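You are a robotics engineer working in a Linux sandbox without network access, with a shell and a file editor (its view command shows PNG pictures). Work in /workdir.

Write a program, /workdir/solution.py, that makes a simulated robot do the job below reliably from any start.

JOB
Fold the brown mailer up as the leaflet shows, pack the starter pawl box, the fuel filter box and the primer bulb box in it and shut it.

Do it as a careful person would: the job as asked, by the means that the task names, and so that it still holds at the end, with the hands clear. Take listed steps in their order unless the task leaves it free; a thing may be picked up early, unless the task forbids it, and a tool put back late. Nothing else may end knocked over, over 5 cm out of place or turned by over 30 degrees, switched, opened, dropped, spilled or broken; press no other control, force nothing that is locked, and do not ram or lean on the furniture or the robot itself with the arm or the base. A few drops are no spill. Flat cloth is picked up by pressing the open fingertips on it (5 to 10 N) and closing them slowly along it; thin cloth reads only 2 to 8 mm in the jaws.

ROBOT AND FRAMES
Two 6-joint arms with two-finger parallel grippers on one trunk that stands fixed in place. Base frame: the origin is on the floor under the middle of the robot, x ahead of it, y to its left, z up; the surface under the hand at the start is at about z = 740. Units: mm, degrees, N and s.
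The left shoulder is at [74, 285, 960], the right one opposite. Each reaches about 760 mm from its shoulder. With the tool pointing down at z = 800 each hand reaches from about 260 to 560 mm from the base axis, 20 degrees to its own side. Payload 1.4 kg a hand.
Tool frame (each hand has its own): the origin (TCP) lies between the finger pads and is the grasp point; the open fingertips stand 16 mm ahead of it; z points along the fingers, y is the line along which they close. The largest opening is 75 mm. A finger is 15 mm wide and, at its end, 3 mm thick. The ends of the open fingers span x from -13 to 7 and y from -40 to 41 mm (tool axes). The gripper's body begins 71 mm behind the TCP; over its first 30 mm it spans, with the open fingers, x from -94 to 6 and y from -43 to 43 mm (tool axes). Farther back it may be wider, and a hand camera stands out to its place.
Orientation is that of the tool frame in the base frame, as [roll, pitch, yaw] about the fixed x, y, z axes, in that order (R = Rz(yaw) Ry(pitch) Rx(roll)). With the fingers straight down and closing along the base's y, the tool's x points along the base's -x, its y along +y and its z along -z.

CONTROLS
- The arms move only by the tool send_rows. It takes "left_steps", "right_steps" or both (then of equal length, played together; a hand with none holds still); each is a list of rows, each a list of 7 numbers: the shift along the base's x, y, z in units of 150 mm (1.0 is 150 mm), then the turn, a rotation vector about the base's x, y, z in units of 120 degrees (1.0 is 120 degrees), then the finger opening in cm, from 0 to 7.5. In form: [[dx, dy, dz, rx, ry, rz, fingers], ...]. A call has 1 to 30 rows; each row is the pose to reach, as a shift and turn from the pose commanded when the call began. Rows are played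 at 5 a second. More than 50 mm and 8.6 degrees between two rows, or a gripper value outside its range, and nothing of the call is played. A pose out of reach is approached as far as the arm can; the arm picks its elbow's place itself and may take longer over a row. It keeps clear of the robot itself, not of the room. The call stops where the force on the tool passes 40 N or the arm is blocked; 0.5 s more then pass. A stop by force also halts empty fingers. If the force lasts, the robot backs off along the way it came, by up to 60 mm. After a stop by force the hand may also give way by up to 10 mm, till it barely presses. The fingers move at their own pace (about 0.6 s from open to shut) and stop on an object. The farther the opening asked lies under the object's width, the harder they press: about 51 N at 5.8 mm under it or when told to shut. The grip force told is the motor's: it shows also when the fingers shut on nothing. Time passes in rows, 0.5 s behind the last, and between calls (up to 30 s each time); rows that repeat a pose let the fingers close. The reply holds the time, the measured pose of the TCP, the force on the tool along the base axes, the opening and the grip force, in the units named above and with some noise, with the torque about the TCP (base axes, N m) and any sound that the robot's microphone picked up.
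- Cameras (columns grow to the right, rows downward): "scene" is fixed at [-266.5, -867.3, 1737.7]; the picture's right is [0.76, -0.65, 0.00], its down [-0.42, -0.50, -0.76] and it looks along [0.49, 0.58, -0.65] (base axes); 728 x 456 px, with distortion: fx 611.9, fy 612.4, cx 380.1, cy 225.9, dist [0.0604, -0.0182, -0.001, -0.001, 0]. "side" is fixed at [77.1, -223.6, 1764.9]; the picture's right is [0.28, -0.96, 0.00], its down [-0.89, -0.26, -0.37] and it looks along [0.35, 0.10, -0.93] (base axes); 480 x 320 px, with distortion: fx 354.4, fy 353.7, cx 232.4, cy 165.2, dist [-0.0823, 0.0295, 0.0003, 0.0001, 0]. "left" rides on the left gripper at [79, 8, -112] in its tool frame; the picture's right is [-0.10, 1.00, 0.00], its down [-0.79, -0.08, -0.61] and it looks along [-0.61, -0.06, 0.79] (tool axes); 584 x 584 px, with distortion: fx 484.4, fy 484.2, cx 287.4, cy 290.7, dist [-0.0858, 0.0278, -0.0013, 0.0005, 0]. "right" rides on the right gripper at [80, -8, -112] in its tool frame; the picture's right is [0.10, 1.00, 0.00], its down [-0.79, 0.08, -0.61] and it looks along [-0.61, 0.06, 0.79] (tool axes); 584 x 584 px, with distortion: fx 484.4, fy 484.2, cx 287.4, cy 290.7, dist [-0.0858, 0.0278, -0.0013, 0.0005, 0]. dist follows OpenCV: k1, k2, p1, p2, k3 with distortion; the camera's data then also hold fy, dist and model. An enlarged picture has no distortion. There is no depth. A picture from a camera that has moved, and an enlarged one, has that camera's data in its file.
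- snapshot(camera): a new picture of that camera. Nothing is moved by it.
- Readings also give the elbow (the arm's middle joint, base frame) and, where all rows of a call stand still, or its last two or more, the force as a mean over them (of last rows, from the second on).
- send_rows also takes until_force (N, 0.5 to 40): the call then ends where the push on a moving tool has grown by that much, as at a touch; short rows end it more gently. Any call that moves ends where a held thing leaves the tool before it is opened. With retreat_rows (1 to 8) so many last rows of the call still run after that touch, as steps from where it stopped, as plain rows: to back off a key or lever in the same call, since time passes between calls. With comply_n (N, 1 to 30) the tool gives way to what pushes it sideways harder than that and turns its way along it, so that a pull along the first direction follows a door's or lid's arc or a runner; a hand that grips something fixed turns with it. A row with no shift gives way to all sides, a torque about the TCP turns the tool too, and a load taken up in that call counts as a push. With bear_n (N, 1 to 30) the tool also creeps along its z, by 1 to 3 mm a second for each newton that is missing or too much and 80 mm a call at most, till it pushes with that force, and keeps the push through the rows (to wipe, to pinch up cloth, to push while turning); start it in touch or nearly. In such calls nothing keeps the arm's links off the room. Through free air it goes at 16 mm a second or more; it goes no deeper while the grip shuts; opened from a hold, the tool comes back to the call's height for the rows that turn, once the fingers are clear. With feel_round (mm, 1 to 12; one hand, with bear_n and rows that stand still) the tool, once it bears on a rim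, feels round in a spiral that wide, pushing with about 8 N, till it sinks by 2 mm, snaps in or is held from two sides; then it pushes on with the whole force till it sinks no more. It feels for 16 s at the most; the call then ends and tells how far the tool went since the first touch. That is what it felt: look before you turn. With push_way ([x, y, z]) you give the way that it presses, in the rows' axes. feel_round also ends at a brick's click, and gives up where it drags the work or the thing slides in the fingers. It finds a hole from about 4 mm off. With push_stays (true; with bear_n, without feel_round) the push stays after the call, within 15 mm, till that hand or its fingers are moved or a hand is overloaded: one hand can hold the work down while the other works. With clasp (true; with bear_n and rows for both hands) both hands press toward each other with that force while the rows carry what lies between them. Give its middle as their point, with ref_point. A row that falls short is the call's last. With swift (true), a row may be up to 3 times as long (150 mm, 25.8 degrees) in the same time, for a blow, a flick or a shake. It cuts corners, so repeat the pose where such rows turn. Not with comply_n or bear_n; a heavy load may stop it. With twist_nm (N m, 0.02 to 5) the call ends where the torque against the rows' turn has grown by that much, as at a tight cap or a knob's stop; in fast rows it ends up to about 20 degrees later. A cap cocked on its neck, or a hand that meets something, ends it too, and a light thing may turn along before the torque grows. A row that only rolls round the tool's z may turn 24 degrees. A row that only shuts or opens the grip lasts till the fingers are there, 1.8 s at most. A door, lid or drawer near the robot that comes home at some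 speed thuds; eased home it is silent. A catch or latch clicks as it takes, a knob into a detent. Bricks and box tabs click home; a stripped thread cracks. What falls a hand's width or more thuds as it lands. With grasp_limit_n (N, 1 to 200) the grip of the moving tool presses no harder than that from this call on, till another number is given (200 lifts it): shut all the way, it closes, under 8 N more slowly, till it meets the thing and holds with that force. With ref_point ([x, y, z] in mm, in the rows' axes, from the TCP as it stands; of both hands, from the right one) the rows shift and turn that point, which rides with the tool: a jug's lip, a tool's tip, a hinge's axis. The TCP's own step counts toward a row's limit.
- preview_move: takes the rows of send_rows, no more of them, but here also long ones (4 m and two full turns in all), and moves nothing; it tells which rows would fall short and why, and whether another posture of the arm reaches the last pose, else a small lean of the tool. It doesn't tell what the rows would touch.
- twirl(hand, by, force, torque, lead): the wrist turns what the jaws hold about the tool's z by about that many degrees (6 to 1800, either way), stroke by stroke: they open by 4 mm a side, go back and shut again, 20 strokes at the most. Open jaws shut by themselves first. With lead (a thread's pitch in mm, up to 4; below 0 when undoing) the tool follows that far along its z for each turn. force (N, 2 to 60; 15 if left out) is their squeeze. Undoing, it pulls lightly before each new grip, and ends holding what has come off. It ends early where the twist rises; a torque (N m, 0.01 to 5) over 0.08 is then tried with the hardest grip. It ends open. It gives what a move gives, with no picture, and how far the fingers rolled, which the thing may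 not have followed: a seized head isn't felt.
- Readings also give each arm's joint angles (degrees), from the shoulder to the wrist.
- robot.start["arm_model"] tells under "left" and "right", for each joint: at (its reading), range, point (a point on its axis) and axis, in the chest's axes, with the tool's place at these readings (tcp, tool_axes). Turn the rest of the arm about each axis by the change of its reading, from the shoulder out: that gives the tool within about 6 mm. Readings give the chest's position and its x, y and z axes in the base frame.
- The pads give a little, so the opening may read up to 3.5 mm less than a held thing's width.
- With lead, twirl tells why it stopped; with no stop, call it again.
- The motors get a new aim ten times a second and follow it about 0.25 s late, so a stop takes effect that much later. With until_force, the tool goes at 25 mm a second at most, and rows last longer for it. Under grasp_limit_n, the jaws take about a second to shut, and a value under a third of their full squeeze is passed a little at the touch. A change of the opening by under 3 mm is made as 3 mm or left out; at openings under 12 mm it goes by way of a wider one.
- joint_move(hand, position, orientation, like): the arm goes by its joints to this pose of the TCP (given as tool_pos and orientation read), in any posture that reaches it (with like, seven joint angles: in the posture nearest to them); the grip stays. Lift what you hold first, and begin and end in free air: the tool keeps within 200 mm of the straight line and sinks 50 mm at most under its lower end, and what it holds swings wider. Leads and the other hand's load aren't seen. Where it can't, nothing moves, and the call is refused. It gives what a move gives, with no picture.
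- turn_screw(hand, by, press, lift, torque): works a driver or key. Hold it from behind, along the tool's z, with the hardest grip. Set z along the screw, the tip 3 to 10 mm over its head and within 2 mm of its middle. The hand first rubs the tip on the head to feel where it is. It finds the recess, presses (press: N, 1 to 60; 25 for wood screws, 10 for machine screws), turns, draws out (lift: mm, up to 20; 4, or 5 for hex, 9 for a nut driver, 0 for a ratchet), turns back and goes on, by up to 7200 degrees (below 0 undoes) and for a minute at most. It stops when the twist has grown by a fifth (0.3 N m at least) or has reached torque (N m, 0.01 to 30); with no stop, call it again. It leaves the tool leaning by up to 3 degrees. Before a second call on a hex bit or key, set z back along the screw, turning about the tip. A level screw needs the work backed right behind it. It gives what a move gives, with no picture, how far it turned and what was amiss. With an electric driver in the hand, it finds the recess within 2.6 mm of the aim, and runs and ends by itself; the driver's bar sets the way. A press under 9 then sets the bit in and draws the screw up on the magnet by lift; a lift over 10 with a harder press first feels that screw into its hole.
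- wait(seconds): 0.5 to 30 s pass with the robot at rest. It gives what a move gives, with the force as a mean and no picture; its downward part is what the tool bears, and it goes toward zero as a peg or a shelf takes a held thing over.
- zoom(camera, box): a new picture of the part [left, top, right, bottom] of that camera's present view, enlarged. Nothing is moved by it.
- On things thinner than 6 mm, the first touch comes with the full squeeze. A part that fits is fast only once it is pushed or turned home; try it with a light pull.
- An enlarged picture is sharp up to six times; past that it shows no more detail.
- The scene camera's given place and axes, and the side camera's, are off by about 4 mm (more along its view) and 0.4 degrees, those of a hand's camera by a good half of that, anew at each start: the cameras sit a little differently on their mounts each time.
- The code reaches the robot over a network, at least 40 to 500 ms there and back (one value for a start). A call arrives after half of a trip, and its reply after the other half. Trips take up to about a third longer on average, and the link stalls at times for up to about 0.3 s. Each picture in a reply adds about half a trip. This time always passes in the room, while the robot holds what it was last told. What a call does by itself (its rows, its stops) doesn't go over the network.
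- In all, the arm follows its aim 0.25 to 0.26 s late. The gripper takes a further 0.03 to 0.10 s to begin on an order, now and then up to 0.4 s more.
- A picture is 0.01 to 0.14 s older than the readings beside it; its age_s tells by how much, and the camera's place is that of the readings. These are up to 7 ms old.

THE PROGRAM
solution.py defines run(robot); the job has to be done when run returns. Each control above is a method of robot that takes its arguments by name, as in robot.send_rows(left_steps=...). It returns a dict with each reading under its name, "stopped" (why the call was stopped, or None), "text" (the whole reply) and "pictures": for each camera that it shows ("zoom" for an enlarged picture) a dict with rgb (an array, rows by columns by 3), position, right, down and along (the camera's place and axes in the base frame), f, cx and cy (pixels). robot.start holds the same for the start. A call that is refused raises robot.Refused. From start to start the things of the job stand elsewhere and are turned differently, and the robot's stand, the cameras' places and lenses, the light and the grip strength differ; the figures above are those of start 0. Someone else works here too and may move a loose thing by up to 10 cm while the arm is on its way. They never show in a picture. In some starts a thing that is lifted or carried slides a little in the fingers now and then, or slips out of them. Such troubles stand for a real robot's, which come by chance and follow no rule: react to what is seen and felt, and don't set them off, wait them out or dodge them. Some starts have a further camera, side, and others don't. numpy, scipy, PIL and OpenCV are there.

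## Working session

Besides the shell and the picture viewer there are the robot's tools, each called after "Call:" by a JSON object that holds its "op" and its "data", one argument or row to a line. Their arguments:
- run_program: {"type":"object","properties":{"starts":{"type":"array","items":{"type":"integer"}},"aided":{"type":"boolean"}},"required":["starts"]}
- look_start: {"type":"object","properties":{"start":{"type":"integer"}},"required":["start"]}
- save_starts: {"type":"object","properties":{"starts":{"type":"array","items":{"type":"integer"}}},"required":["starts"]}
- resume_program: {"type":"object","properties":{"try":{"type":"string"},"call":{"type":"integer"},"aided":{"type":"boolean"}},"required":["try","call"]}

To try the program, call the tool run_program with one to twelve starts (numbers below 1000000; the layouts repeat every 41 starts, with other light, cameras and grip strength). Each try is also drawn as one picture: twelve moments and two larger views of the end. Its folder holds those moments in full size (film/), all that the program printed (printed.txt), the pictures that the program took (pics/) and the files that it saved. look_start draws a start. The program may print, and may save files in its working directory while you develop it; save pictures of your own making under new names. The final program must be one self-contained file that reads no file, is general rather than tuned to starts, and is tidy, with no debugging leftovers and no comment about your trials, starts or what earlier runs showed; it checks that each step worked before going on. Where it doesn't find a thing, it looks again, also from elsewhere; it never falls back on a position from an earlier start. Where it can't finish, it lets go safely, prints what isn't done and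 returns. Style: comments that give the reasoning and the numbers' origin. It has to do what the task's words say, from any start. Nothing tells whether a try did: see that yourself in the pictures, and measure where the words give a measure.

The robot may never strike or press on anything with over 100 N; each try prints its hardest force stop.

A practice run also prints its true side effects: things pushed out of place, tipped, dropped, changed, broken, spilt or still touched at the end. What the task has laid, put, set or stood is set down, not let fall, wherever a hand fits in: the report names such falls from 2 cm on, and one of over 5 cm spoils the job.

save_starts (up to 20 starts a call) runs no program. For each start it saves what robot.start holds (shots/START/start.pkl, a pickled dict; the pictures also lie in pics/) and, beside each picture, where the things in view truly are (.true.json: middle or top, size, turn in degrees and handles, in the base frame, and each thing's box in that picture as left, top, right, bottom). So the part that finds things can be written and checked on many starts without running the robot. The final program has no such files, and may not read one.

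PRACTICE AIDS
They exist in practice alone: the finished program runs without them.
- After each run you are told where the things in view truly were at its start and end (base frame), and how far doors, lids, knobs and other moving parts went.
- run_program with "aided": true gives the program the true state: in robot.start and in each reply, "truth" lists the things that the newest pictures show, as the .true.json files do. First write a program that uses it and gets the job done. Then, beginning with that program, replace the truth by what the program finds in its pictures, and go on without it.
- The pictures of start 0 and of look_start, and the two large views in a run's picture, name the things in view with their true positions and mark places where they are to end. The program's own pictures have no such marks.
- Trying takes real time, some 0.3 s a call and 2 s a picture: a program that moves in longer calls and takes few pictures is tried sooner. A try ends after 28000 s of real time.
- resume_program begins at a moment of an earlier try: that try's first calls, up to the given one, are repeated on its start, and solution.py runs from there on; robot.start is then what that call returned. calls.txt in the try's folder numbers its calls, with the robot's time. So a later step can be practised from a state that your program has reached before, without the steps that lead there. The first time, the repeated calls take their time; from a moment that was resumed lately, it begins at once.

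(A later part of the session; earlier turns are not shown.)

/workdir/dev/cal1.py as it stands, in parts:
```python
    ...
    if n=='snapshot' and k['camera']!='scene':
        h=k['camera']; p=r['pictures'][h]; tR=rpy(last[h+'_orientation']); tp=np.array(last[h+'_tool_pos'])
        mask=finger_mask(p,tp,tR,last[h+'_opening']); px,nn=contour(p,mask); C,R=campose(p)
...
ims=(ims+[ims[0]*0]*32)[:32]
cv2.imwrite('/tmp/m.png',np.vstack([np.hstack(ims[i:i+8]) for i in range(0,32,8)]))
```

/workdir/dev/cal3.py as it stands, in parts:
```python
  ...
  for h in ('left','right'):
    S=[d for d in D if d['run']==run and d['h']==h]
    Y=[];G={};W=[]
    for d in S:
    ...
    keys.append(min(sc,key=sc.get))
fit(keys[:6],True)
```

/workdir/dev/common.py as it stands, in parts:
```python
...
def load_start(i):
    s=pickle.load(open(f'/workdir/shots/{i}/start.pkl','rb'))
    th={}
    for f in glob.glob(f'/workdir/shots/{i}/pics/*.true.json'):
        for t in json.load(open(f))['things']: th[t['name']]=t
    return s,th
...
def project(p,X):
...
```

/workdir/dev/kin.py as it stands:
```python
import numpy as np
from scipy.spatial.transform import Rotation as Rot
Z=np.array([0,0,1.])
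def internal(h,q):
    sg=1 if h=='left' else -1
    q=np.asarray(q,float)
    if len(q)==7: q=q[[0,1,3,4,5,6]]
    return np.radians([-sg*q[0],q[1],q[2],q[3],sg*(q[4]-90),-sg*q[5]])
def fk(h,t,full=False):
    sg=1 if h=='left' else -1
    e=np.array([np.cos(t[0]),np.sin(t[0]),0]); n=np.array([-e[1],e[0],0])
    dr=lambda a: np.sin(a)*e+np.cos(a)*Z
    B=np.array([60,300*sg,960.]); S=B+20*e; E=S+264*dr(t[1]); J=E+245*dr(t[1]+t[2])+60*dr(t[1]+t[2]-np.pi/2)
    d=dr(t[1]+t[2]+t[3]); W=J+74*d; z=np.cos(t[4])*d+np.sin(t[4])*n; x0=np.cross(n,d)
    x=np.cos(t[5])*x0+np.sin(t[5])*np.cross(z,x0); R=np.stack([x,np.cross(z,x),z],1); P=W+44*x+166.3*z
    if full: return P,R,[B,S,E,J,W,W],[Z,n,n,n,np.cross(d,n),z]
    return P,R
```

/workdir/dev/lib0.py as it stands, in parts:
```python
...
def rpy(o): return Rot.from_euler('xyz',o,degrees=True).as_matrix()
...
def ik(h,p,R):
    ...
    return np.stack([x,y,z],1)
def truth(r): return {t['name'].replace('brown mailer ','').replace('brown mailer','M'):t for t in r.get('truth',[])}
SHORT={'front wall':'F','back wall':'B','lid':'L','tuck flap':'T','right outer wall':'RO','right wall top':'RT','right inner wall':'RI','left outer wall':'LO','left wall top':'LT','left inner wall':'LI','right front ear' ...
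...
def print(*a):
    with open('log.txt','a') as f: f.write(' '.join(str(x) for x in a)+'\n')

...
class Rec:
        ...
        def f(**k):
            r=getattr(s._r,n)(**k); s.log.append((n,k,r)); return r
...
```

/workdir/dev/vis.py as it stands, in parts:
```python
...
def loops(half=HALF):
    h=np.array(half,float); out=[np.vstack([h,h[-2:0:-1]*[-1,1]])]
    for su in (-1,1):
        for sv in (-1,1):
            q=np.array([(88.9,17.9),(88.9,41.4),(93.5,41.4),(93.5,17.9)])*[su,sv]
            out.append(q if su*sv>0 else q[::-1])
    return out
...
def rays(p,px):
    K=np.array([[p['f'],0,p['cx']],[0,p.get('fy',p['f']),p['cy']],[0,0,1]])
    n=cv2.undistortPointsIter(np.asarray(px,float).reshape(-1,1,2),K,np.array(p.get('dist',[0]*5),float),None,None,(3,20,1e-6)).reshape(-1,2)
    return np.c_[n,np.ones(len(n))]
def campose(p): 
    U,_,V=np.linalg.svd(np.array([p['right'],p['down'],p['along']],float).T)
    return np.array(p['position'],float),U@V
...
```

```bash
cd /workdir; sed -i 's|        h=k\[.camera.\]; p=r|        m=truth(r).get("M",m); c=np.array(m["centre"][:2]+[740.]); M=rot([0,0,1],m["yaw"])\n&|' dev/cal1.py; python3 dev/cal1.py 013_start19 013_start16 013_start14 > /tmp/cal.txt; grep -c fail /tmp/cal.txt; awk '{print $4}' /tmp/cal.txt | sort -n | tail -12 | tr '\n' ' '; head -c 600 runs/013_start19/log.txt; cat > dev/kp2.py <<'E'
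import sys; sys.path.insert(0,'/workdir/dev')
from vis import *
from kin import *
from builtins import print
np.set_printoptions(precision=1)
L=pickle.load(open(f'runs/013_start19/rec.pkl','rb'))
print(truth(L[-2][2]).get('M'))
for n,k,r in L:
    if 'clock' in r: last=r
    if n=='press' and 'right' in k:
        h=list(k)[0]; t=internal(h,last[h+'_joint angles']); P,R,pts,ax=fk(h,t,True); T=P+16*R[:,2]
        J=np.stack([np.cross(a,T-p)/1000 for p,a in zip(pts,ax)],1); e=internal(h,ik(h,*k[h]))-t
        F=np.array(last[h+'_ft_force']); kp=np.array([80,80,80,10,10,10]); Fe=np.linalg.lstsq(J.T/np.array([.5,1,1,.12,.1,.1])[:,None],kp*e/np.array([.5,1,1,.12,.1,.1]),rcond=None)[0]
        print('tip',T,'F',F,'tq',100*np.array(last[h+'_wrist_torque']),'e',np.degrees(e),'tauF',-J.T@F,'Fe',Fe)
E
python3 dev/kp2.py
```

```text
0
0.29 0.29 0.3 0.31 0.31 0.32 0.35 0.35 0.38 0.46 0.48 0.72 clock: 1.0;left_tool_pos: [248.9, 402.4, 950.3];left_orientation: [179.8, -1.0, -160.5];left_ft_forc
1.0 l err [-2.6 -0.2  0.3] F [-1.5  4.1  1.2] o 75.0 M [396, 21, 741] -69.0 t0 |  ?L,T,LBe,Rw,Lw
clock: 2.5;left_tool_pos: [248.5, 401.4, 949.7];left_orientation: [179.7, -0.7, -160.3];left_ft_forc
2.5 r err [ 0.9 -0.  -0.6] F [2.  2.5 1.1] o 75.0 M [396, 21, 741] -69.0 t0 |  ?B,L,T,RBe,Rw
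  NOTE ['left hand out of reach, approached as far as the arm can: row 4 (row 4: joint 6 at its end (1 is at the shoulder); short by 9.0 mm and 7.0 degrees)']
  NOTE ['left hand out of reach, approached as faNone
tip [397.7  23.8 767.5] F [-0.9 -1.1  1.8] tq [-6.  2. -2.] e [-0.3 -0.3  4.  -3.9  0.3  1. ] tauF [ 0.1  0.5 -0.1 -0.4 -0.   0. ] Fe [ 0.9  1.7 -5. ]
tip [398.3  24.3 744.7] F [-1.3 -0.1  4.2] tq [-4.  1. -1.] e [-0.3  0.1  3.7 -4.   0.3  1. ] tauF [-0.4  1.7  0.5 -0.4 -0.3  0. ] Fe [ 0.8  1.8 -5.7]
tip [398.4  24.3 743.8] F [-3.5 -1.5  7.6] tq [-9. -2. -2.] e [-0.3  1.7  4.  -5.8  0.3  1. ] tauF [-0.6  2.6  0.4 -1.2 -0.4  0.1] Fe [  1.    2.6 -10.2]
tip [398.   25.  743.2] F [-1.6 -2.5 11.7] tq [-11.   4.  -2.] e [-0.2  3.4  4.1 -7.5 -0.2  1. ] tauF [ 0.3  4.6  1.5 -1.1 -0.2  0.1] Fe [  1.2   3.2 -14.8]
tip [399.2  23.7 743.1] F [-5.7 -3.1 10.4] tq [-6. -7. -7.] e [-0.7  3.   2.9 -8.  -1.3  0.6] tauF [-0.8  3.3  0.1 -2.1 -0.6  0.1] Fe [  2.3   2.3 -12.3]
tip [395.8  26.8 743.6] F [ 3.9  0.3 13. ] tq [-2.  5.  1.] e [ 0.9  2.8  4.4 -5.2 -1.   1.7] tauF [ 1.2  6.5  3.8  0.5  0.  -0. ] Fe [  0.2   2.9 -14.9]
tip [396.   26.7 742.9] F [-3.8 -5.1 10.9] tq [-1. -7. -2.] e [ 0.9  3.   3.  -7.9 -0.4  1.8] tauF [ 0.5  3.5  0.3 -2.  -0.1  0.2] Fe [  0.9   3.7 -14.1]
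tip [398.9  23.2 743.6] F [ 3.1  3.9 11.6] tq [-10.   6.  -4.] e [-0.7  2.6  4.7 -5.8 -2.   0.1] tauF [-0.3  6.2  4.1  0.9 -0.6 -0.2] Fe [  1.7   1.5 -13. ]
tip [396.9  25.6 743.9] F [-4.1 -4.2  7.5] tq [ 1. -4.  3.] e [ 0.3  2.2  2.8 -4.8 -1.9  1.2] tauF [ 0.1  2.1 -0.4 -1.7 -0.1  0.2] Fe [  1.1   1.6 -10.9]
tip [396.5  25.2 744.7] F [-2.3 -3.3  2.7] tq [ 4. -1.  5.] e [ 0.2  0.6  2.5 -3.1 -1.6  1.2] tauF [ 0.4  0.4 -0.7 -1.1  0.1  0.1] Fe [ 1.   0.8 -6.3]
tip [392.6  19.4 775.9] F [ 0.5  0.3 -1.7] tq [ 6. -2.  1.] e [ 0.2 -2.5  2.8 -2.3 -1.   1.1] tauF [ 0.1 -0.6 -0.2  0.2  0.1 -0. ] Fe [1.6 0.6 0.7]
tip [398.5  24.5 765.1] F [-0.6  0.   1.4] tq [ 0.  1. -1.] e [-0.2  0.6  1.8 -2.4  0.6 -0.2] tauF [-0.2  0.5  0.2 -0.   0.1  0. ] Fe [ 2.6  0.8 -3.8]
tip [399.1  24.9 742.5] F [-0.5 -0.7  2.5] tq [ 0.  3. -1.] e [-0.2  1.1  1.6 -2.4  0.7 -0.1] tauF [ 0.1  0.9  0.3 -0.1  0.2  0. ] Fe [ 2.8  0.8 -4.4]
tip [402.4  24.7 740.7] F [-2.2 -1.8  7.2] tq [-1.  4. -2.] e [-0.3  2.7  1.5 -3.4  2.  -0. ] tauF [-0.1  2.6  0.6 -0.4  0.6  0.1] Fe [ 4.4  1.3 -8.2]
tip [406.4  25.9 739. ] F [-4.2 -3.9 11. ] tq [4. 3. 0.] e [-0.7  4.   1.4 -4.   4.1  0.3] tauF [-0.   3.7  0.4 -0.9  1.1  0.1] Fe [  6.2   1.7 -12.8]
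tip [417.1  29.4 739.8] F [-5.4 -1.3  9.3] tq [-2. -4.  3.] e [-1.4  3.3  1.3 -3.2  4.3  0.3] tauF [-1.3  3.3  0.7 -0.6  0.5  0. ] Fe [  6.8   1.  -13.7]
tip [413.6  32.8 739.7] F [3.4 1.3 6.6] tq [-1.  0. -1.] e [0.4 1.6 3.4 0.2 6.  1.7] tauF [0.7 3.6 2.7 1.  0.9 0.3] Fe [-0.2  1.6 -8.5]
tip [414.1  32.9 740.3] F [-3.4 -4.9  8.9] tq [ 5. -5.  3.] e [-0.   2.8  1.5 -3.   6.   1.3] tauF [ 0.6  2.7 -0.1 -1.   1.1  0.1] Fe [  2.9   2.5 -10.7]
tip [416.4  30.6 740.2] F [-0.7  3.8  8.8] tq [ 0. -6.  0.] e [-1.5  2.   3.3  0.3  5.3  0.5] tauF [-1.6  4.6  3.2  1.1  0.3  0.2] Fe [  4.9   0.2 -13.4]
tip [413.3  30.9 741.1] F [-0.5 -2.1  4.8] tq [  5. -10.   3.] e [-0.5  1.9  1.4  0.5  4.4  1.1] tauF [ 0.6  1.7  0.4 -0.2  0.7  0.1] Fe [ 1.7  0.5 -8.7]
tip [410.3  29.5 741.7] F [0.7 0.7 1.4] tq [ 1. -9. -1.] e [-0.5 -0.1  1.8  1.1  3.8  1. ] tauF [-0.   0.8  0.7  0.3  0.1  0.1] Fe [ 0.   0.2 -5.7]
tip [395.   16.7 777.2] F [ 0.5 -0.2 -1. ] tq [ 2. -7.  4.] e [-0.4 -1.5  0.8 -1.2  1.6  0.6] tauF [ 0.2 -0.4 -0.2  0.  -0.  -0. ] Fe [ 0.3  1.  -1.4]
tip [398.1  23.5 764.6] F [0.3 0.6 0.6] tq [-4.  0. -2.] e [-0.4  0.7  2.3 -3.4  0.6  1.2] tauF [-0.1  0.4  0.4  0.1 -0.1 -0. ] Fe [ 1.4  2.5 -1.3]
tip [398.2  24.9 749.3] F [-1.3 -1.1  4.9] tq [-10.   5.   3.] e [-0.3  2.   2.2 -4.4 -0.1  1.1] tauF [-0.1  1.8  0.5 -0.2 -0.5 -0.1] Fe [ 1.8  3.9 -4. ]
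tip [398.4  28.9 749. ] F [-3.3 -3.2 10.3] tq [-7.  3.  3.] e [-0.1  3.6  2.1 -5.3 -1.9  0.8] tauF [-0.   3.6  0.7 -0.7 -1.  -0.1] Fe [ 2.4  5.6 -8.1]
tip [399.7  31.3 747.6] F [-3.1 -6.2 14.7] tq [-10.   0.   4.] e [ 0.5  4.9  2.  -6.2 -4.3  0.6] tauF [ 1.1  5.2  1.2 -0.8 -1.3 -0.1] Fe [  2.9   8.  -13. ]
tip [404.5  34.6 748.4] F [-5.5 -4.8 12.7] tq [-3. -5. -3.] e [-0.1  4.   1.9 -6.3 -5.5 -0.2] tauF [-0.2  4.1  0.3 -1.2 -1.5 -0.1] Fe [  3.8   5.6 -11.3]
tip [403.   35.5 749.3] F [ 3.3 -4.1 12.7] tq [ 4. 11.  8.] e [ 1.5  3.4  3.4 -2.7 -5.1  0.4] tauF [ 2.5  5.8  3.3  0.8 -0.6 -0.2] Fe [  1.3   8.  -14.5]
tip [406.7  43.7 748.5] F [-2.5 -6.1 11.9] tq [-2.  4.  6.] e [ 1.2  4.2  1.9 -4.2 -4.3  0.6] tauF [ 1.3  4.3  0.9 -0.7 -0.9 -0.1] Fe [  1.8   8.1 -13.4]
tip [409.6  39.6 749.6] F [2.2 2.2 8.7] tq [-1.  9. -1.] e [-0.7  2.6  3.8 -0.9 -6.3 -1.3] tauF [-0.   4.6  3.2  1.  -0.9 -0.3] Fe [ 2.1  0.5 -8.8]
tip [406.1  42.4 749.2] F [-1.1 -1.5  6.1] tq [11.  3.  5.] e [ 0.2  2.1  2.4 -0.4 -5.7 -0. ] tauF [ 0.1  2.4  0.8 -0.1 -0.6 -0.1] Fe [ 1.4  2.1 -9.3]
tip [406.8  40.3 750.5] F [2.2 0.7 2. ] tq [12.  0.  3.] e [ 0.1  0.3  2.9  0.4 -4.5 -0. ] tauF [ 0.5  1.4  1.3  0.6 -0.  -0.1] Fe [ 0.8  0.3 -6.2]
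tip [392.9  21.3 778.2] F [ 0.7 -0.5 -1.6] tq [0. 0. 2.] e [-0.  -1.6  1.7 -1.9 -0.7  0.4] tauF [ 0.4 -0.6 -0.3  0.   0.3  0.1] Fe [ 1.3  0.5 -0.1]
```

```bash
cd /workdir; sed -i "s/fit(keys\[:6\],True)/fit(keys[:7],True)/; s/S=\[d for d in D if d\['run'\]==run and d\['h'\]==h\]/S=[d for d in D if d['run']==run and d['h']==h and d['f']['rms']<.4 and d['f']['n']>250]/" dev/cal3.py; sed -i 's/g=grav(h,t); qe=.*/g=grav(h,t); qe=t-tprev; tprev=t/; s/    Y=\[\];G={};W=\[\]/    Y=[];G={};W=[]; tprev=0/' dev/cal3.py; python3 dev/cal3.py
```

```text
['off', 'mt', 'mr'] 18348 [('bt', 7125), ('sin', 8329), ('sin2', 8545), ('gain', 9326), ('links', 10873), ('rad', 12710), ('br', 12764), ('grav', 12866), ('fric', 13689), ('gsign', 14028), ('tcprotb', 17345), ('tcprot', 18399)]
['off', 'mt', 'mr', 'bt'] 7125 [('br', 4830), ('sin', 4848), ('links', 4856), ('sin2', 5118), ('gain', 5288), ('rad', 5381), ('grav', 5397), ('fric', 5641), ('tcprotb', 6021), ('gsign', 6110), ('tcprot', 7181)]
['off', 'mt', 'mr', 'bt', 'br'] 4830 [('grav', 3649), ('sin', 3662), ('links', 3667), ('fric', 3806), ('gsign', 3846), ('sin2', 3877), ('gain', 3909), ('rad', 4126), ('tcprotb', 4803), ('tcprot', 4887)]
['off', 'mt', 'mr', 'bt', 'br', 'grav'] 3649 [('fric', 2793), ('sin', 3364), ('sin2', 3404), ('rad', 3425), ('links', 3427), ('gsign', 3435), ('gain', 3455), ('tcprotb', 3672), ('tcprot', 3707)]
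['off', 'mt', 'mr', 'bt', 'br', 'grav', 'fric'] 2793 [('gsign', 2658), ('links', 2727), ('sin', 2739), ('rad', 2740), ('sin2', 2749), ('gain', 2804), ('tcprot', 2850), ('tcprotb', 2860)]
013_start14 left chi 331 rms [0.8  0.83 0.64 0.26 0.27 0.13]
     off [-0.66 -0.03  0.09  2.16  0.69 -0.61]
     mt [ 1.65  3.49 -0.85]
     mr [ 0.15 -0.17 -0.19]
     bt [10.37  1.48 -3.15]
     br [-0.11 -1.19]
     grav [0.   0.09 0.06 0.61 0.77 1.47]
     fric [-0.11 -0.02  0.03  0.01  0.01 -0.04]
013_start14 right chi 148 rms [0.5  0.51 0.44 0.12 0.13 0.13]
     off [-0.61 -0.    0.02 -1.48  1.68  1.45]
     mt [-0.89 -0.5  -1.08]
     mr [ 0.17 -0.03  0.04]
     bt [-4.92 -2.31 -1.68]
     br [-0.04 -1.17]
     grav [0.   0.07 0.14 0.4  0.35 0.7 ]
     fric [-0.12 -0.01  0.02  0.01 -0.06 -0.04]
013_start16 left chi 168 rms [0.5  0.69 0.62 0.27 0.21 0.09]
     off [ 0.4   0.01  0.23 -1.54 -1.17 -0.7 ]
     mt [-1.75 -0.7  -0.79]
     mr [-0.03  0.02  0.03]
     bt [-3.57  1.42 -0.23]
     br [-0.1  -1.02]
     grav [0.   0.05 0.11 0.43 1.09 0.65]
     fric [-0.08  0.   -0.02 -0.06 -0.05 -0.06]
013_start16 right chi 362 rms [0.78 1.05 0.8  0.23 0.33 0.19]
     off [ 1.13  2.36 -1.22  3.41 -3.34 -0.59]
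     mt [ 0.23 -2.27 -1.49]
     mr [-0.01 -0.05  0.11]
     bt [10.81  0.82 -0.25]
     br [ 0.97 -1.28]
     grav [ 0.   -0.02  0.13  0.52  0.77 -0.15]
     fric [-0.11 -0.03  0.01  0.04  0.   -0.06]
013_start19 left chi 215 rms [0.5  0.75 0.72 0.27 0.19 0.11]
     off [ 0.41  0.92 -0.23  3.52  0.61  6.06]
     mt [-1.28  1.28 -0.03]
     mr [-0.08 -0.2   0.01]
     bt [11.26 -7.36 -4.28]
     br [ 0.17 -1.69]
     grav [0.   0.04 0.08 0.54 1.06 1.76]
     fric [-0.13 -0.02 -0.02 -0.06 -0.03 -0.08]
013_start19 right chi 412 rms [0.93 1.04 0.97 0.38 0.31 0.11]
     off [ 0.15 -0.08  0.16  1.5  -2.09 -1.82]
     mt [ 3.06 -1.27  0.86]
     mr [-0.16  0.06  0.02]
     bt [ 1.47  5.8  -5.67]
     br [ 0.25 -1.58]
     grav [ 0.    0.12 -0.07  0.74  0.71  0.29]
     fric [-0.17 -0.06  0.01  0.03  0.01 -0.05]
```

```bash
cd /workdir; cat > dev/lay.py <<'E'
import sys; sys.path.insert(0,'/workdir/dev')
from common import *
from vis import loops
ims=[]
for i in range(20):
    s,th=load_start(i); p=s['pictures']['scene']
    sc=0.23; xs=np.arange(1000,-150,-1/sc); ys=np.arange(750,-750,-1/sc); Y,X=np.meshgrid(ys,xs)
    m=project(p,np.stack([X,Y,np.full_like(X,741)],-1)).astype(np.float32)
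    im=cv2.remap(p['rgb'],m[...,0],m[...,1],cv2.INTER_LINEAR)[:,:,::-1].copy()
    px=lambda q: np.round(np.c_[(750-q[:,1])*sc,(1000-q[:,0])*sc]).astype(np.int32)
    def put(L,t,col):
        a=np.radians(t['yaw']); R=np.array([[np.cos(a),-np.sin(a)],[np.sin(a),np.cos(a)]]); cv2.polylines(im,[px(L@R.T+t['centre'][:2])],True,col,1)
    put(loops()[0],th['brown mailer'],(0,0,255))
    for n,c in (('starter pawl box',(0,255,255)),('fuel filter box',(255,128,0)),('primer bulb box',(0,255,0))):
        if n in th: put(np.array([[1,1],[1,-1],[-1,-1],[-1,1]])*np.array(th[n]['size'][:2])/2,th[n],c)
    for y in (300,-300): cv2.circle(im,tuple(px(np.array([[60,y]]))[0]),int(520*sc),(255,255,255),1)
    cv2.putText(im,str(i),(3,16),0,.6,(255,255,255),2); ims.append(im)
cv2.imwrite('/tmp/m.png',np.vstack([np.hstack(ims[i:i+5]) for i in range(0,20,5)]))
E
python3 dev/lay.py; python3 -c "
import sys; sys.path.insert(0,'dev')
from common import *
s,th=load_start(19); print([ (k,v) for k,v in th.items() if 'mailer' not in k or k=='brown mailer'])"
```

```text
[('brown mailer', {'name': 'brown mailer', 'centre': [396.0, 21.0, 741.0], 'size': [196.0, 113.0, 3.0], 'yaw': -69.0, 'tilt': 0, 'foot_top_z': [740.0, 743.0], 'box': [-19, 327, -9, 340]}), ('starter pawl box', {'name': 'starter pawl box', 'centre': [591.0, 289.0, 751.0], 'size': [85.0, 26.0, 22.0], 'yaw': 116.0, 'tilt': 0, 'foot_top_z': [740.0, 762.0], 'box': [167, 412, 224, 466]}), ('fuel filter box', {'name': 'fuel filter box', 'centre': [448.0, 266.0, 752.0], 'size': [70.0, 34.0, 24.0], 'yaw': 152.0, 'tilt': 0, 'foot_top_z': [740.0, 764.0]}), ('primer bulb box', {'name': 'primer bulb box', 'centre': [362.0, -325.0, 750.0], 'size': [60.0, 40.0, 20.0], 'yaw': 146.0, 'tilt': 0, 'foot_top_z': [740.0, 760.0]})]
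```

View /tmp/m.png

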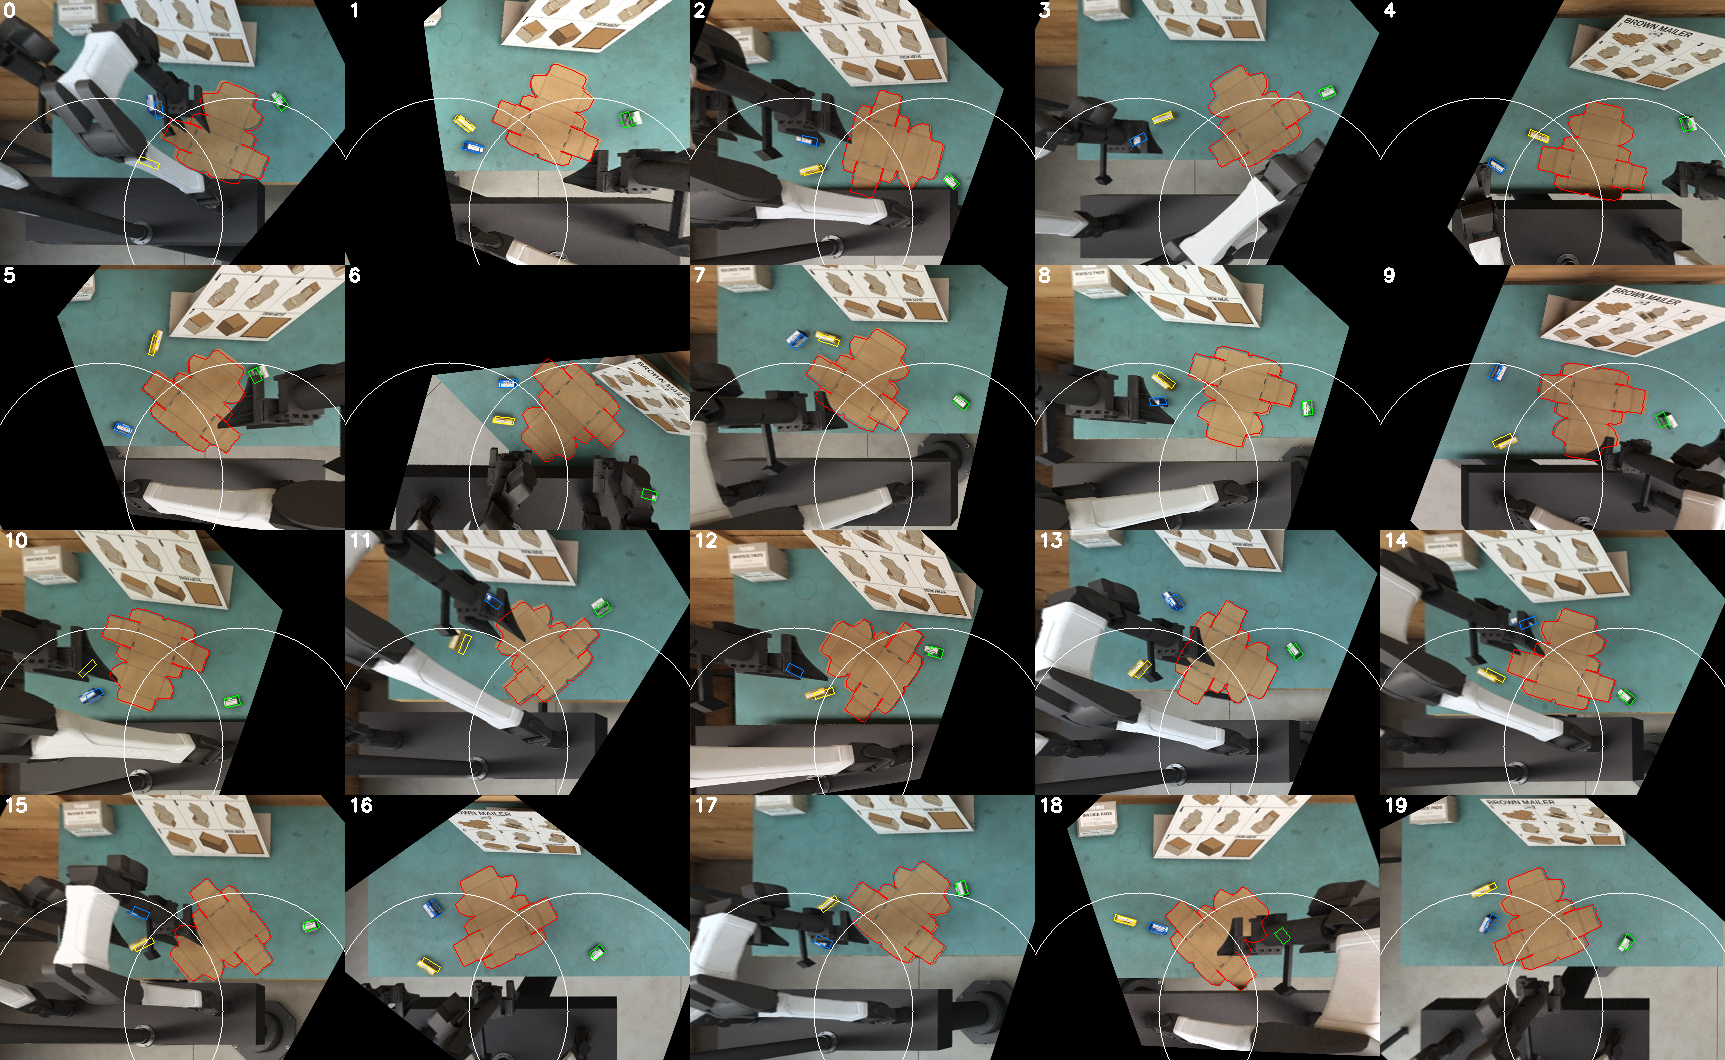

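```bash
cd /workdir; cat > dev/apex.py <<'E'
import sys; sys.path.insert(0,'/workdir/dev')
from vis import *
from common import load_start
from builtins import print
np.set_printoptions(precision=1)
def apex(p,tp,tR,o):
    out=[]; f=cv2.GaussianBlur(p['rgb'].astype(np.float32),(0,0),.7).max(2)
    for s in (-1,1):
        c=project(p,tp+tR@[4,s*(o/2+1),16]); x0,y0=(c-[30,28]).astype(int); w=f[y0:y0+70,x0:x0+60]
        bg=np.median(w[:12]); fg=np.percentile(w[45:],10)
        if bg<1.7*fg or w[:12].min()<0.75*bg: return None
        m=(w<(bg+fg)/2).astype(np.uint8); n,lab,st,_=cv2.connectedComponentsWithStats(m); k=1+st[1:,4].argmax(); m=lab==k
        ys=np.where(m.sum(1)>=3)[0]; y=ys[0]
        out.append([x0+np.where(m[y+2])[0].mean(),y0+y])
    return np.array(out)
for run in ('013_start19','013_start16','013_start14','012_start19'):
  L=pickle.load(open(f'runs/{run}/rec.pkl','rb')); D={'left':[],'right':[]}
  for n,k,r in L:
    if 'clock' in r: last=r
    if n=='snapshot' and k['camera']!='scene':
        h=k['camera']; p=r['pictures'][h]; tR=rpy(last[h+'_orientation']); tp=np.array(last[h+'_tool_pos']); o=last[h+'_opening']
        if o<70: continue
        a=apex(p,tp,tR,o)
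        if a is None: continue
        C,R=campose(p); c=tR.T@(C-tp); d=rays(p,a)@R.T@tR
        A=np.c_[-d[0],d[1]]; k_=np.linalg.lstsq(A,[0,o+2,0],rcond=None)[0]; X=c+d*k_[:,None]
        X2=c+d*((16-c[2])/d[:,2])[:,None]
        D[h].append(np.r_[a.ravel(),X2[:,:2].ravel(),c])
  for h in D: print(run,h,len(D[h]),np.median(D[h],0),np.std(D[h],0)[:4])
E
python3 dev/apex.py
```

```text
013_start19 left 13 [ 155.   234.   412.   212.     7.4  -40.5    7.4   37.7   79.4    7.4 -111.2] [0.  0.  0.6 0. ]
013_start19 right 21 [ 161.   229.   416.   250.     1.1  -38.9    1.    40.5   79.6   -7.8 -111.7] [0.9 1.3 2.4 0.5]
013_start16 left 16 [ 162.   233.   418.   211.     7.5  -38.3    7.6   39.4   79.7    7.4 -111.3] [2.2 0.2 0.2 0.2]
013_start16 right 16 [ 167.5  215.   420.   237.     5.7  -36.6    5.8   40.9   79.3   -7.6 -111.7] [0.  0.  4.7 1. ]
013_start14 left 20 [ 150.5  241.   404.5  221.     5.3  -42.6    4.5   35.5   80.     7.5 -111.7] [3.5 1.3 0.3 0.2]
013_start14 right 15 [ 161.   215.   418.5  237.     6.   -38.6    5.9   40.2   79.5   -7.8 -111.9] [0.2 0.3 0.2 0. ]
012_start19 left 5 [ 155.   234.   411.5  212.     6.3  -40.9    6.3   37.2   78.7    7.3 -111.5] [0.2 0.  0.2 0. ]
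012_start19 right 7 [ 161.   229.   416.   250.     1.2  -39.     1.3   40.2   79.4   -8.2 -111.7] [0.3 0.3 0.4 0.5]
```

```bash
cd /workdir; python3 -c "
import sys; sys.path.insert(0,'dev')
from common import *
for i in range(20):
    s,th=load_start(i); m=th['brown mailer']; print(i,m['centre'],m['yaw'],[[int(x) for x in th[n]['centre'][:2]] if n in th else None for n in ('starter pawl box','fuel filter box','primer bulb box')],np.round(s['chest position']),s['arm_model']['left']['point'][0][:2],'side' in s['pictures'], [int(x) for x in s['pictures']['scene']['position']])"
```

```text
0 [355.0, -188.0, 741.0] -112.0 [[293, 105], [525, 61], [555, -469]] [  0.   0. 960.] [60.0, 300.0] True [-266, -867, 1737]
1 [434.0, -120.0, 741.0] -112.0 [[461, 239], [360, 203], [481, -471]] [  0.   0. 960.] [60.0, 300.0] True [359, 684, 1362]
2 [376.0, -56.0, 741.0] 164.0 [[261, 216], [390, 234], [212, -384]] [ -0.  -0. 960.] [60.0, 300.0] True [87, -764, 1488]
3 [440.0, -225.0, 741.0] -58.0 [[491, 197], [394, 303], [600, -518]] [ -0.   0. 960.] [60.0, 300.0] True [255, -633, 1679]
4 [269.0, -171.0, 741.0] -102.0 [[410, 63], [283, 246], [463, -578]] [ -0.  -0. 960.] [60.0, 300.0] True [651, 434, 1680]
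5 [361.0, -79.0, 741.0] -127.0 [[651, 85], [286, 221], [522, -359]] [ -0.  -0. 960.] [60.0, 300.0] True [228, 612, 1389]
6 [401.0, -264.0, 741.0] 46.0 [[326, 58], [486, 42], [3, -571]] [ -0.  -0. 960.] [60.0, 300.0] True [777, -146, 1631]
7 [443.0, 27.0, 741.0] -122.0 [[673, 148], [668, 280], [401, -428]] [  0.   0. 960.] [60.0, 300.0] True [325, -747, 1525]
8 [503.0, -150.0, 741.0] 73.0 [[501, 184], [410, 218], [381, -434]] [ -0.  -0. 960.] [60.0, 300.0] True [211, -808, 1425]
9 [442.0, -167.0, 741.0] 81.0 [[240, 219], [538, 249], [330, -476]] [ -0.  -0. 960.] [60.0, 300.0] True [618, 877, 1739]
10 [510.0, 74.0, 741.0] 70.0 [[399, 372], [286, 340], [257, -258]] [  0.  -0. 960.] [60.0, 300.0] True [119, -666, 1406]
11 [428.0, -149.0, 741.0] -49.0 [[504, 232], [690, 108], [656, -369]] [  0.   0. 960.] [60.0, 300.0] True [-76, -985, 1542]
12 [382.0, -94.0, 741.0] -35.0 [[292, 168], [390, 296], [468, -318]] [  0.  -0. 960.] [60.0, 300.0] True [196, -841, 1376]
13 [468.0, -19.0, 741.0] 152.0 [[395, 284], [686, 136], [471, -382]] [  0.   0. 960.] [60.0, 300.0] True [93, -1014, 1682]
14 [367.0, -37.0, 741.0] -107.0 [[370, 252], [599, 109], [275, -325]] [  0.  -0. 960.] [60.0, 300.0] True [-14, -1008, 1631]
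15 [431.0, -254.0, 741.0] 39.0 [[351, 126], [488, 141], [435, -601]] [ -0.  -0. 960.] [60.0, 300.0] True [-62, -1005, 1820]
16 [407.0, 54.0, 741.0] -63.0 [[263, 379], [509, 362], [317, -345]] [ -0.   0. 960.] [60.0, 300.0] True [815, -417, 1676]
17 [445.0, -143.0, 741.0] -128.0 [[528, 149], [366, 172], [595, -429]] [  0.   0. 960.] [60.0, 300.0] True [164, -1422, 1883]
18 [348.0, -12.0, 741.0] -135.0 [[457, 363], [422, 223], [389, -325]] [ -0.  -0. 960.] [60.0, 300.0] True [286, 668, 1528]
19 [396.0, 21.0, 741.0] -69.0 [[591, 289], [448, 266], [362, -325]] [  0.  -0. 960.] [60.0, 300.0] True [800, -441, 1666]
```

```bash
mkdir -p /workdir/src; cd /workdir; cat > src/a_geo.py <<'E'
import cv2
import numpy as np
from scipy.optimize import least_squares
from scipy.spatial import cKDTree
from scipy.spatial.transform import Rotation

BENCH = 740.0
UP = np.array([0.0, 0.0, 1.0])
HANDS = ("left", "right")


class Trouble(Exception):
    """A step did not work and could not be put right."""


# ---------------------------------------------------------------- geometry

def unit(v):
    v = np.asarray(v, float)
    return v / np.linalg.norm(v)


def turn(axis, degrees):
    return Rotation.from_rotvec(unit(axis) * np.radians(degrees)).as_matrix()


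def rotvec(R):
    return Rotation.from_matrix(R).as_rotvec()


def sind(a):
    return np.sin(np.radians(a))


def cosd(a):
    return np.cos(np.radians(a))


def wrap(a, period=360.0):
    return (a + period / 2) % period - period / 2


def cross(a, b):
    return np.array([a[1] * b[2] - a[2] * b[1], a[2] * b[0] - a[0] * b[2], a[0] * b[1] - a[1] * b[0]])


def tool_axes(z, x=None, y=None):
    """Tool orientation with the fingers along z and its x (or y) as near to the given one as can be."""
    z = unit(z)
    if x is None:
        x = cross(y, z)
    x = unit(np.asarray(x, float) - np.dot(x, z) * z)
    return np.stack([x, cross(z, x), z], 1)


# ---------------------------------------------------------------- one arm

# Link lengths from robot.start["arm_model"]. Poses are those of the fingertips' middle, 16 mm ahead of the TCP.
SHOULDER_OUT, UPPER_ARM, FOREARM, FOREARM_DROP, WRIST, TIP_ALONG, TIP_ASIDE = 20, 264, 245, 60, 74, 182.3, 44
TIP_AHEAD = 16.0


def mount_point(side):
    return np.array([60.0, 300.0 * side, 960.0])


def chain(side, q):
    """Fingertip pose, joint points and joint axes for six joint angles in radians."""
    out = np.array([np.cos(q[0]), np.sin(q[0]), 0])
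    across = np.array([-out[1], out[0], 0])

    def ray(a):
        return np.sin(a) * out + np.cos(a) * UP

    base = mount_point(side)
    shoulder = base + SHOULDER_OUT * out
    elbow = shoulder + UPPER_ARM * ray(q[1])
    knuckle = elbow + FOREARM * ray(q[1] + q[2]) + FOREARM_DROP * ray(q[1] + q[2] - np.pi / 2)
    link = ray(q[1] + q[2] + q[3])
    wrist = knuckle + WRIST * link
    z = np.cos(q[4]) * link + np.sin(q[4]) * across
    x0 = cross(across, link)
    x = np.cos(q[5]) * x0 + np.sin(q[5]) * cross(z, x0)
    return (wrist + TIP_ASIDE * x + TIP_ALONG * z, np.stack([x, cross(z, x), z], 1),
            np.array([base, shoulder, elbow, knuckle, wrist, wrist]),
            np.array([UP, across, across, across, -x0, z]))


def inverse(side, P, R):
    """Joint angles (elbow up) for a fingertip pose, or None when it is too far away."""
    w = P - TIP_ASIDE * R[:, 0] - TIP_ALONG * R[:, 2] - mount_point(side)
    swing = np.arctan2(w[1], w[0])
    out = np.array([np.cos(swing), np.sin(swing), 0])
    across = np.array([-out[1], out[0], 0])
    z = R[:, 2]
    pitch = np.arctan2(-z @ out, -z[2])
    link = -np.sin(pitch) * out - np.cos(pitch) * UP
    knuckle = w - WRIST * link
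    r, h = knuckle @ out - SHOULDER_OUT, knuckle[2]
    span, fore = np.hypot(r, h), np.hypot(FOREARM, FOREARM_DROP)
    if not 60 < span < UPPER_ARM + fore:
        return None
    lift = np.arctan2(r, h) - np.arccos((UPPER_ARM ** 2 + span ** 2 - fore ** 2) / (2 * UPPER_ARM * span))
    bend = np.arccos((span ** 2 - UPPER_ARM ** 2 - fore ** 2) / (2 * UPPER_ARM * fore)) + np.arctan2(FOREARM_DROP, FOREARM)
    x0 = cross(across, link)
    return np.array([swing, lift, bend, pitch - lift - bend + np.pi, np.arcsin(np.clip(z @ across, -1, 1)),
                     np.arctan2(cross(x0, R[:, 0]) @ z, x0 @ R[:, 0])])


# Joint ranges from the arm model; the swing is kept to the front and the elbow off its straight end.
LOW = np.radians([-110, -60, 22, -88, -88, -118])
HIGH = np.radians([110, 115, 172, 88, 88, 118])


def margin(q):
    """Degrees left to the nearest joint limit (negative beyond it)."""
    return -90.0 if q is None else float(np.degrees(np.minimum(q - LOW, HIGH - q).min()))


def weight_torques(side, q):
    """Rough joint torques (N m) from the links' own weight, which bends the arm a little."""
    P, R, points, axes = chain(side, q)
    masses = ((1.2, (points[1] + points[2]) / 2, 1), (1.0, (points[2] + points[3]) / 2, 2),
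              (0.4, points[4], 3), (0.9, P + R @ [-35, 0, -116], 5))
    torques = np.zeros(6)
    for mass, at, last in masses:
        arm = at - points[:last + 1]
        torques[:last + 1] += 9.81e-3 * mass * (arm[:, 0] * axes[:last + 1, 1] - arm[:, 1] * axes[:last + 1, 0])
    return torques


class ArmModel:
    """Maps the joint readings of one arm to where its fingertips and camera truly are.

    The numbers are: six joint zero errors, a shift and a tilt of the whole arm, six joint flexibilities (degrees
    per N m), and a shift and a turn of the camera on its mount. Their means and spreads were measured by fitting
    this model to hand-camera pictures of the flat blank.
    """

    MEAN = np.array([0, 0, 0, 0, 0, 0, 0, 0, -2, 0, -1.25, 0, .06, .10, .55, .8, .7, 0, 0, 0, 0, 0, 0])
    SPREAD = np.array([1, .7, .7, 3, 3, 4, 8, 6, 4, .3, .3, .001, .03, .04, .15, .25, .4, 2, 2, 1.5, .2, .2, .2])
    PLAY = np.radians([.12, .02, 0, .02, .03, .05])  # gear play: the link trails its motor by this much

    def __init__(self, side, numbers=None):
        self.side = side
        x = self.numbers = self.MEAN.copy() if numbers is None else numbers
        self.zero, self.shift, self.flex = np.radians(x[:6]), x[6:9], np.radians(x[11:17])
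        self.tilt = Rotation.from_rotvec(np.radians([x[9], x[10], 0])).as_matrix()
        self.camera_shift, self.camera_turn = x[17:20], Rotation.from_rotvec(np.radians(x[20:23])).as_matrix()

    def pose(self, q, way=0, torques=None):
        torques = weight_torques(self.side, q) if torques is None else torques
        P, R = chain(self.side, q + self.zero + self.flex * torques - self.PLAY * way)[:2]
        base = mount_point(self.side)
        return base + self.tilt @ (P - base) + self.shift, self.tilt @ R

    def joints(self, P, R):
        base = mount_point(self.side)
        q = inverse(self.side, base + self.tilt.T @ (P - self.shift - base), self.tilt.T @ R)
        return None if q is None else q - self.zero - self.flex * weight_torques(self.side, q - self.zero)
E
cat > src/b_rig.py <<'E'


# ---------------------------------------------------------------- moving the arms

# The joints act as springs (N m per radian) behind some friction (the angle by which each trails its aim).
STIFFNESS = np.array([80.0, 80, 80, 10, 10, 10])
FRICTION = np.radians([.28, .9, .6, .6, .55, .45])
OPEN = 75.0


class Step:
    """A point on a hand's way: fingertip place, tool axes, opening, and the force to exert there."""

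    def __init__(self, P=None, R=None, opening=None, push=(0, 0, 0), finger=0):
        self.P, self.R, self.opening, self.push, self.finger = P, R, opening, np.asarray(push, float), finger


class Arm:
    def __init__(self, name):
        self.name, self.side = name, 1 if name == "left" else -1
        self.model = ArmModel(self.side)
        self.q = self.goal = self.aim = None  # joint angles: as read, as wanted, as commanded
        self.bias, self.way, self.moved = np.zeros(6), np.zeros(6), np.zeros(6)
        self.step = None
        self.opening = self.gap = OPEN

    def read(self, reply):
        R = Rotation.from_euler("xyz", reply[self.name + "_orientation"], degrees=True).as_matrix()
        self.read_pose = np.array(reply[self.name + "_tool_pos"]) + TIP_AHEAD * R[:, 2], R
        q = inverse(self.side, *self.read_pose)
        if q is None:
            a = np.array(reply[self.name + "_joint angles"])
            q = np.radians([-self.side * a[0], a[1], a[3], a[4], self.side * (a[5] - 90), -self.side * a[6]])
        if self.q is not None:
            self.moved = np.where(abs(q - self.q) > np.radians(.1), np.sign(q - self.q), self.moved)
        self.q, self.gap = q, reply[self.name + "_opening"]
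        self.force = np.array(reply[self.name + "_ft_force"])

    def pose(self):
        return self.model.pose(self.q, self.moved)

    def load(self, q, push):
        """Joint torques that give the fingertips this push."""
        P, _, points, axes = chain(self.side, q)
        return np.cross(axes, P - points) @ push / 1000

    def command(self, q, push):
        """The aim that brings the joints to q: ahead of it by their friction and by the spring the push needs."""
        change = q - self.goal
        moving = abs(change) > np.radians(.08)
        self.way = np.where(moving, np.sign(change), self.way)
        self.goal = np.where(moving, q, self.goal)
        give = self.load(q, push) * (1 / STIFFNESS + self.model.flex)
        aim = q + self.way * (FRICTION + ArmModel.PLAY) + self.bias + give
        return np.clip(aim, LOW + np.radians(.7), HIGH - np.radians(.7))


class Rig:
    """Both arms, moved in true coordinates."""

    def __init__(self, robot):
        self.robot = robot
        self.arms = {name: Arm(name) for name in HANDS}
        self.heard = []
        self.take(robot.start)

    def take(self, reply):
        self.reply = reply
        for arm in self.arms.values():
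            arm.read(reply)
        self.heard += [line for line in reply["text"].split("\n") if line.startswith("sound")]

    def jump(self, name, P, R):
        """Go by the joints through free air; this also tells exactly what the arm's aim is."""
        arm = self.arms[name]
        q = arm.model.joints(np.asarray(P, float), R)
        tip, axes = chain(arm.side, q)[:2]
        a = np.degrees(q)
        self.take(self.robot.joint_move(
            hand=name, position=(tip - TIP_AHEAD * axes[:, 2]).tolist(),
            orientation=Rotation.from_matrix(axes).as_euler("xyz", degrees=True).tolist(),
            like=[-arm.side * a[0], a[1], 0, a[2], a[3], 90 + arm.side * a[4], -arm.side * a[5]]))
        arm.goal, arm.aim, arm.way = q, q, np.zeros(6)
        arm.step = Step(np.asarray(P, float), R, arm.opening)

    def move(self, speed=20.0, pause=0, by_joints=False, **ways):
        """Lead the hands through their steps together, at about `speed` mm a row. Tells whether all was played."""
        options = {k: ways.pop(k) for k in list(ways) if k not in HANDS}
        ways = {name: way if isinstance(way, list) else [way] for name, way in ways.items()}
        rows = {name: [] for name in ways}
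        for k in range(max(len(way) for way in ways.values())):
            legs = {name: self.leg(name, way[min(k, len(way) - 1)]) for name, way in ways.items()}
            count = max(self.length(name, *leg, speed, by_joints) for name, leg in legs.items())
            for name, (a, b) in legs.items():
                arm = self.arms[name]
                for f in np.arange(1, count + 1) / count:
                    if by_joints:
                        q = (1 - f) * self.solve(name, a.P, a.R) + f * self.solve(name, b.P, b.R)
                    else:
                        R = Rotation.from_rotvec(f * rotvec(b.R @ a.R.T)).as_matrix() @ a.R
                        q = self.solve(name, a.P + f * (b.P - a.P), R)
                    rows[name].append((arm.command(q, a.push + f * (b.push - a.push)), b.opening))
                arm.step = b
        return self.play({name: r + r[-1:] * pause for name, r in rows.items()}, **options)

    def leg(self, name, step):
        a = self.arms[name].step
        R = a.R if step.R is None else step.R
        opening = a.opening if step.opening is None else step.opening
        P = a.P if step.P is None else np.asarray(step.P, float) - step.finger * opening / 2 * R[:, 1]
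        return a, Step(P, R, opening, step.push)

    def length(self, name, a, b, speed, by_joints):
        far = np.linalg.norm(b.P - a.P) + 2.5 * np.linalg.norm(b.push - a.push)
        angle = np.linalg.norm(rotvec(b.R @ a.R.T))
        if by_joints:
            angle = abs(self.solve(name, a.P, a.R) - self.solve(name, b.P, b.R)).max()
        return int(max(1, np.ceil(far / speed), np.ceil(np.degrees(angle) / min(7, speed / 3))))

    def solve(self, name, P, R):
        q = self.arms[name].model.joints(P, R)
        if margin(q) < -3:
            raise Trouble(f"the {name} hand cannot reach {np.round(P)}")
        return np.clip(q, LOW + np.radians(1), HIGH - np.radians(1))

    def play(self, rows, **options):
        """Send joint aims as rows, split so that none exceeds the 50 mm and 8.6 degrees allowed."""
        def tcp(name, q):
            P, R = chain(self.arms[name].side, q)[:2]
            return P - TIP_AHEAD * R[:, 2], R

        fine = {name: [] for name in rows}
        before = {name: self.arms[name].aim for name in rows}
        for k in range(len(next(iter(rows.values())))):
            ends = [(tcp(name, before[name]), tcp(name, rows[name][k][0])) for name in rows]
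            count = int(max(max(np.linalg.norm(b[0] - a[0]) / 44, np.linalg.norm(rotvec(b[1] @ a[1].T)) / .13) for a, b in ends)) + 1
            for name in rows:
                q, opening = rows[name][k]
                fine[name] += [(before[name] + (q - before[name]) * i / count, opening) for i in range(1, count + 1)]
                before[name] = q
        for first in range(0, len(next(iter(fine.values()))), 30):
            steps = {}
            for name, part in fine.items():
                arm, part = self.arms[name], part[first:first + 30]
                P0, R0 = tcp(name, arm.aim)
                poses = [(*tcp(name, q), opening) for q, opening in part]
                steps[name + "_steps"] = [[*((P - P0) / 150).tolist(), *(np.degrees(rotvec(R @ R0.T)) / 120).tolist(), float(opening) / 10]
                                          for P, R, opening in poses]
                arm.aim, arm.opening = part[-1]
            self.take(self.robot.send_rows(**steps, **options))
            if self.reply["stopped"] or "out of reach" in self.reply["text"]:
                self.lost_track(fine)
                return False
        return True

    def lost_track(self, names):
        """After a stop the aim is where the arm stands."""
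        print("STOP", self.reply["stopped"], [l for l in self.reply["text"].split("\n") if "reach" in l])
        for name in names:
            arm = self.arms[name]
            arm.goal, arm.aim, arm.way = arm.q, arm.q, np.zeros(6)
            arm.step = Step(*arm.pose(), arm.opening)

    def miss(self, name):
        """How far the fingertips are from where they were sent."""
        arm = self.arms[name]
        return arm.pose()[0] - arm.step.P

    def settle(self, *names, within=1.0, tries=4):
        """In free air: correct the aims until the fingertips are where they were sent."""
        for _ in range(tries):
            rows = {}
            for name in names:
                arm = self.arms[name]
                q = self.solve(name, arm.step.P, arm.step.R)
                error = q + ArmModel.PLAY * arm.moved - arm.q
                if np.linalg.norm(self.miss(name)) < within and abs(error).max() < np.radians(.8):
                    continue
                arm.bias = np.clip(arm.aim - arm.q - arm.way * FRICTION, -.04, .04)
                arm.way = np.where(abs(error) > np.radians(.07), np.sign(error), arm.way)
                rows[name] = [(arm.command(q, np.zeros(3)), arm.opening)] * 2
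            if not rows:
                return
            self.play(rows)
E
cat > dev/harness.py <<'E'


# ======== development harness
import pickle, base64, zlib, time
np.set_printoptions(precision=1, suppress=True, linewidth=200)
def print(*a):
    with open('log.txt','a') as f: f.write(' '.join(str(x) for x in a)+'\n')
def truth(r): return {t['name'].replace('brown mailer ','').replace('brown mailer','M'):t for t in r.get('truth',[])}
SHORT={'front wall':'F','back wall':'B','lid':'L','tuck flap':'T','right outer wall':'RO','right wall top':'RT','right inner wall':'RI','left outer wall':'LO','left wall top':'LT','left inner wall':'LI','right front ear':'RFe','right back ear':'RBe','left front ear':'LFe','left back ear':'LBe','right lid wing':'Rw','left lid wing':'Lw'}
def angles(r):
    t=truth(r); m=t.get('M',{})
    return f"M{[int(x) for x in m.get('centre',[])]} {m.get('yaw')} t{m.get('tilt')} "+' '.join(f"{SHORT[k]}={t[k]['now']:.0f}" for k in SHORT if k in t and abs(t[k]['now'])>0.9)
class Rec:
    def __init__(s,robot): s._r=robot; s.start=robot.start; s.Refused=robot.Refused; s.log=[('start',{},robot.start)]
    def __getattr__(s,n):
        if n.startswith('__'): raise AttributeError(n)
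        def f(**k):
            r=getattr(s._r,n)(**k); s.log.append((n,k,r)); return r
        return f
    def save(s): pickle.dump(s.log,open('rec.pkl','wb'))
E
cat > /tmp/e.py <<'E'
def run(robot):
    robot=Rec(robot); g=Rig(robot)
    for h,s in (('left',1),('right',-1)): g.jump(h,[270,400*s,930],tool_axes(-UP,x=[-1,-.3*s,0]))
    rng=np.random.default_rng(1)
    for h,s in (('left',1),('right',-1)):
        a=g.arms[h]; n=0
        while n<14:
            P=np.array([rng.uniform(300,480),s*rng.uniform(0,300),rng.uniform(810,880)]) if n%2==0 else a.step.P+rng.uniform(-25,25,3)
            R=tool_axes([rng.uniform(-.1,.5),-s*rng.uniform(0,1.2),-1],x=[-1,s*rng.uniform(-.5,.5),0]) if n%2==0 else a.step.R
            if margin(a.model.joints(P,R))<5: continue
            n+=1
            g.move(**{h:Step(P,R)},by_joints=n%2==1,speed=35); out=[np.linalg.norm(g.miss(h))]; e0=np.degrees(a.goal-a.q)*a.way; lag=np.degrees(a.aim-a.q); w=a.way.copy()
            for i in range(4): g.settle(h,within=.5,tries=1); out.append(np.linalg.norm(g.miss(h)))
            print(h[0],np.array(out),'lag',lag,w.astype(int),'bias',np.degrees(a.bias))
        g.move(**{h:Step([270,400*s,930],tool_axes(-UP,x=[-1,-.3*s,0]))},by_joints=True,speed=35)
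E
cat > dev/mk.sh <<'E'
#!/bin/bash
cd /workdir; cat src/*.py dev/harness.py /tmp/e.py > solution.py; python3 -m py_compile solution.py
E
chmod +x dev/mk.sh; dev/mk.sh; cat dev/show.sh
```

```text
#!/bin/bash
d=$(ls -dt /workdir/runs/* | head -1); echo $d; date; cat $d/log.txt 2>/dev/null || find $d -name log.txt -exec cat {} \;
tail -5 $d/printed.txt
```

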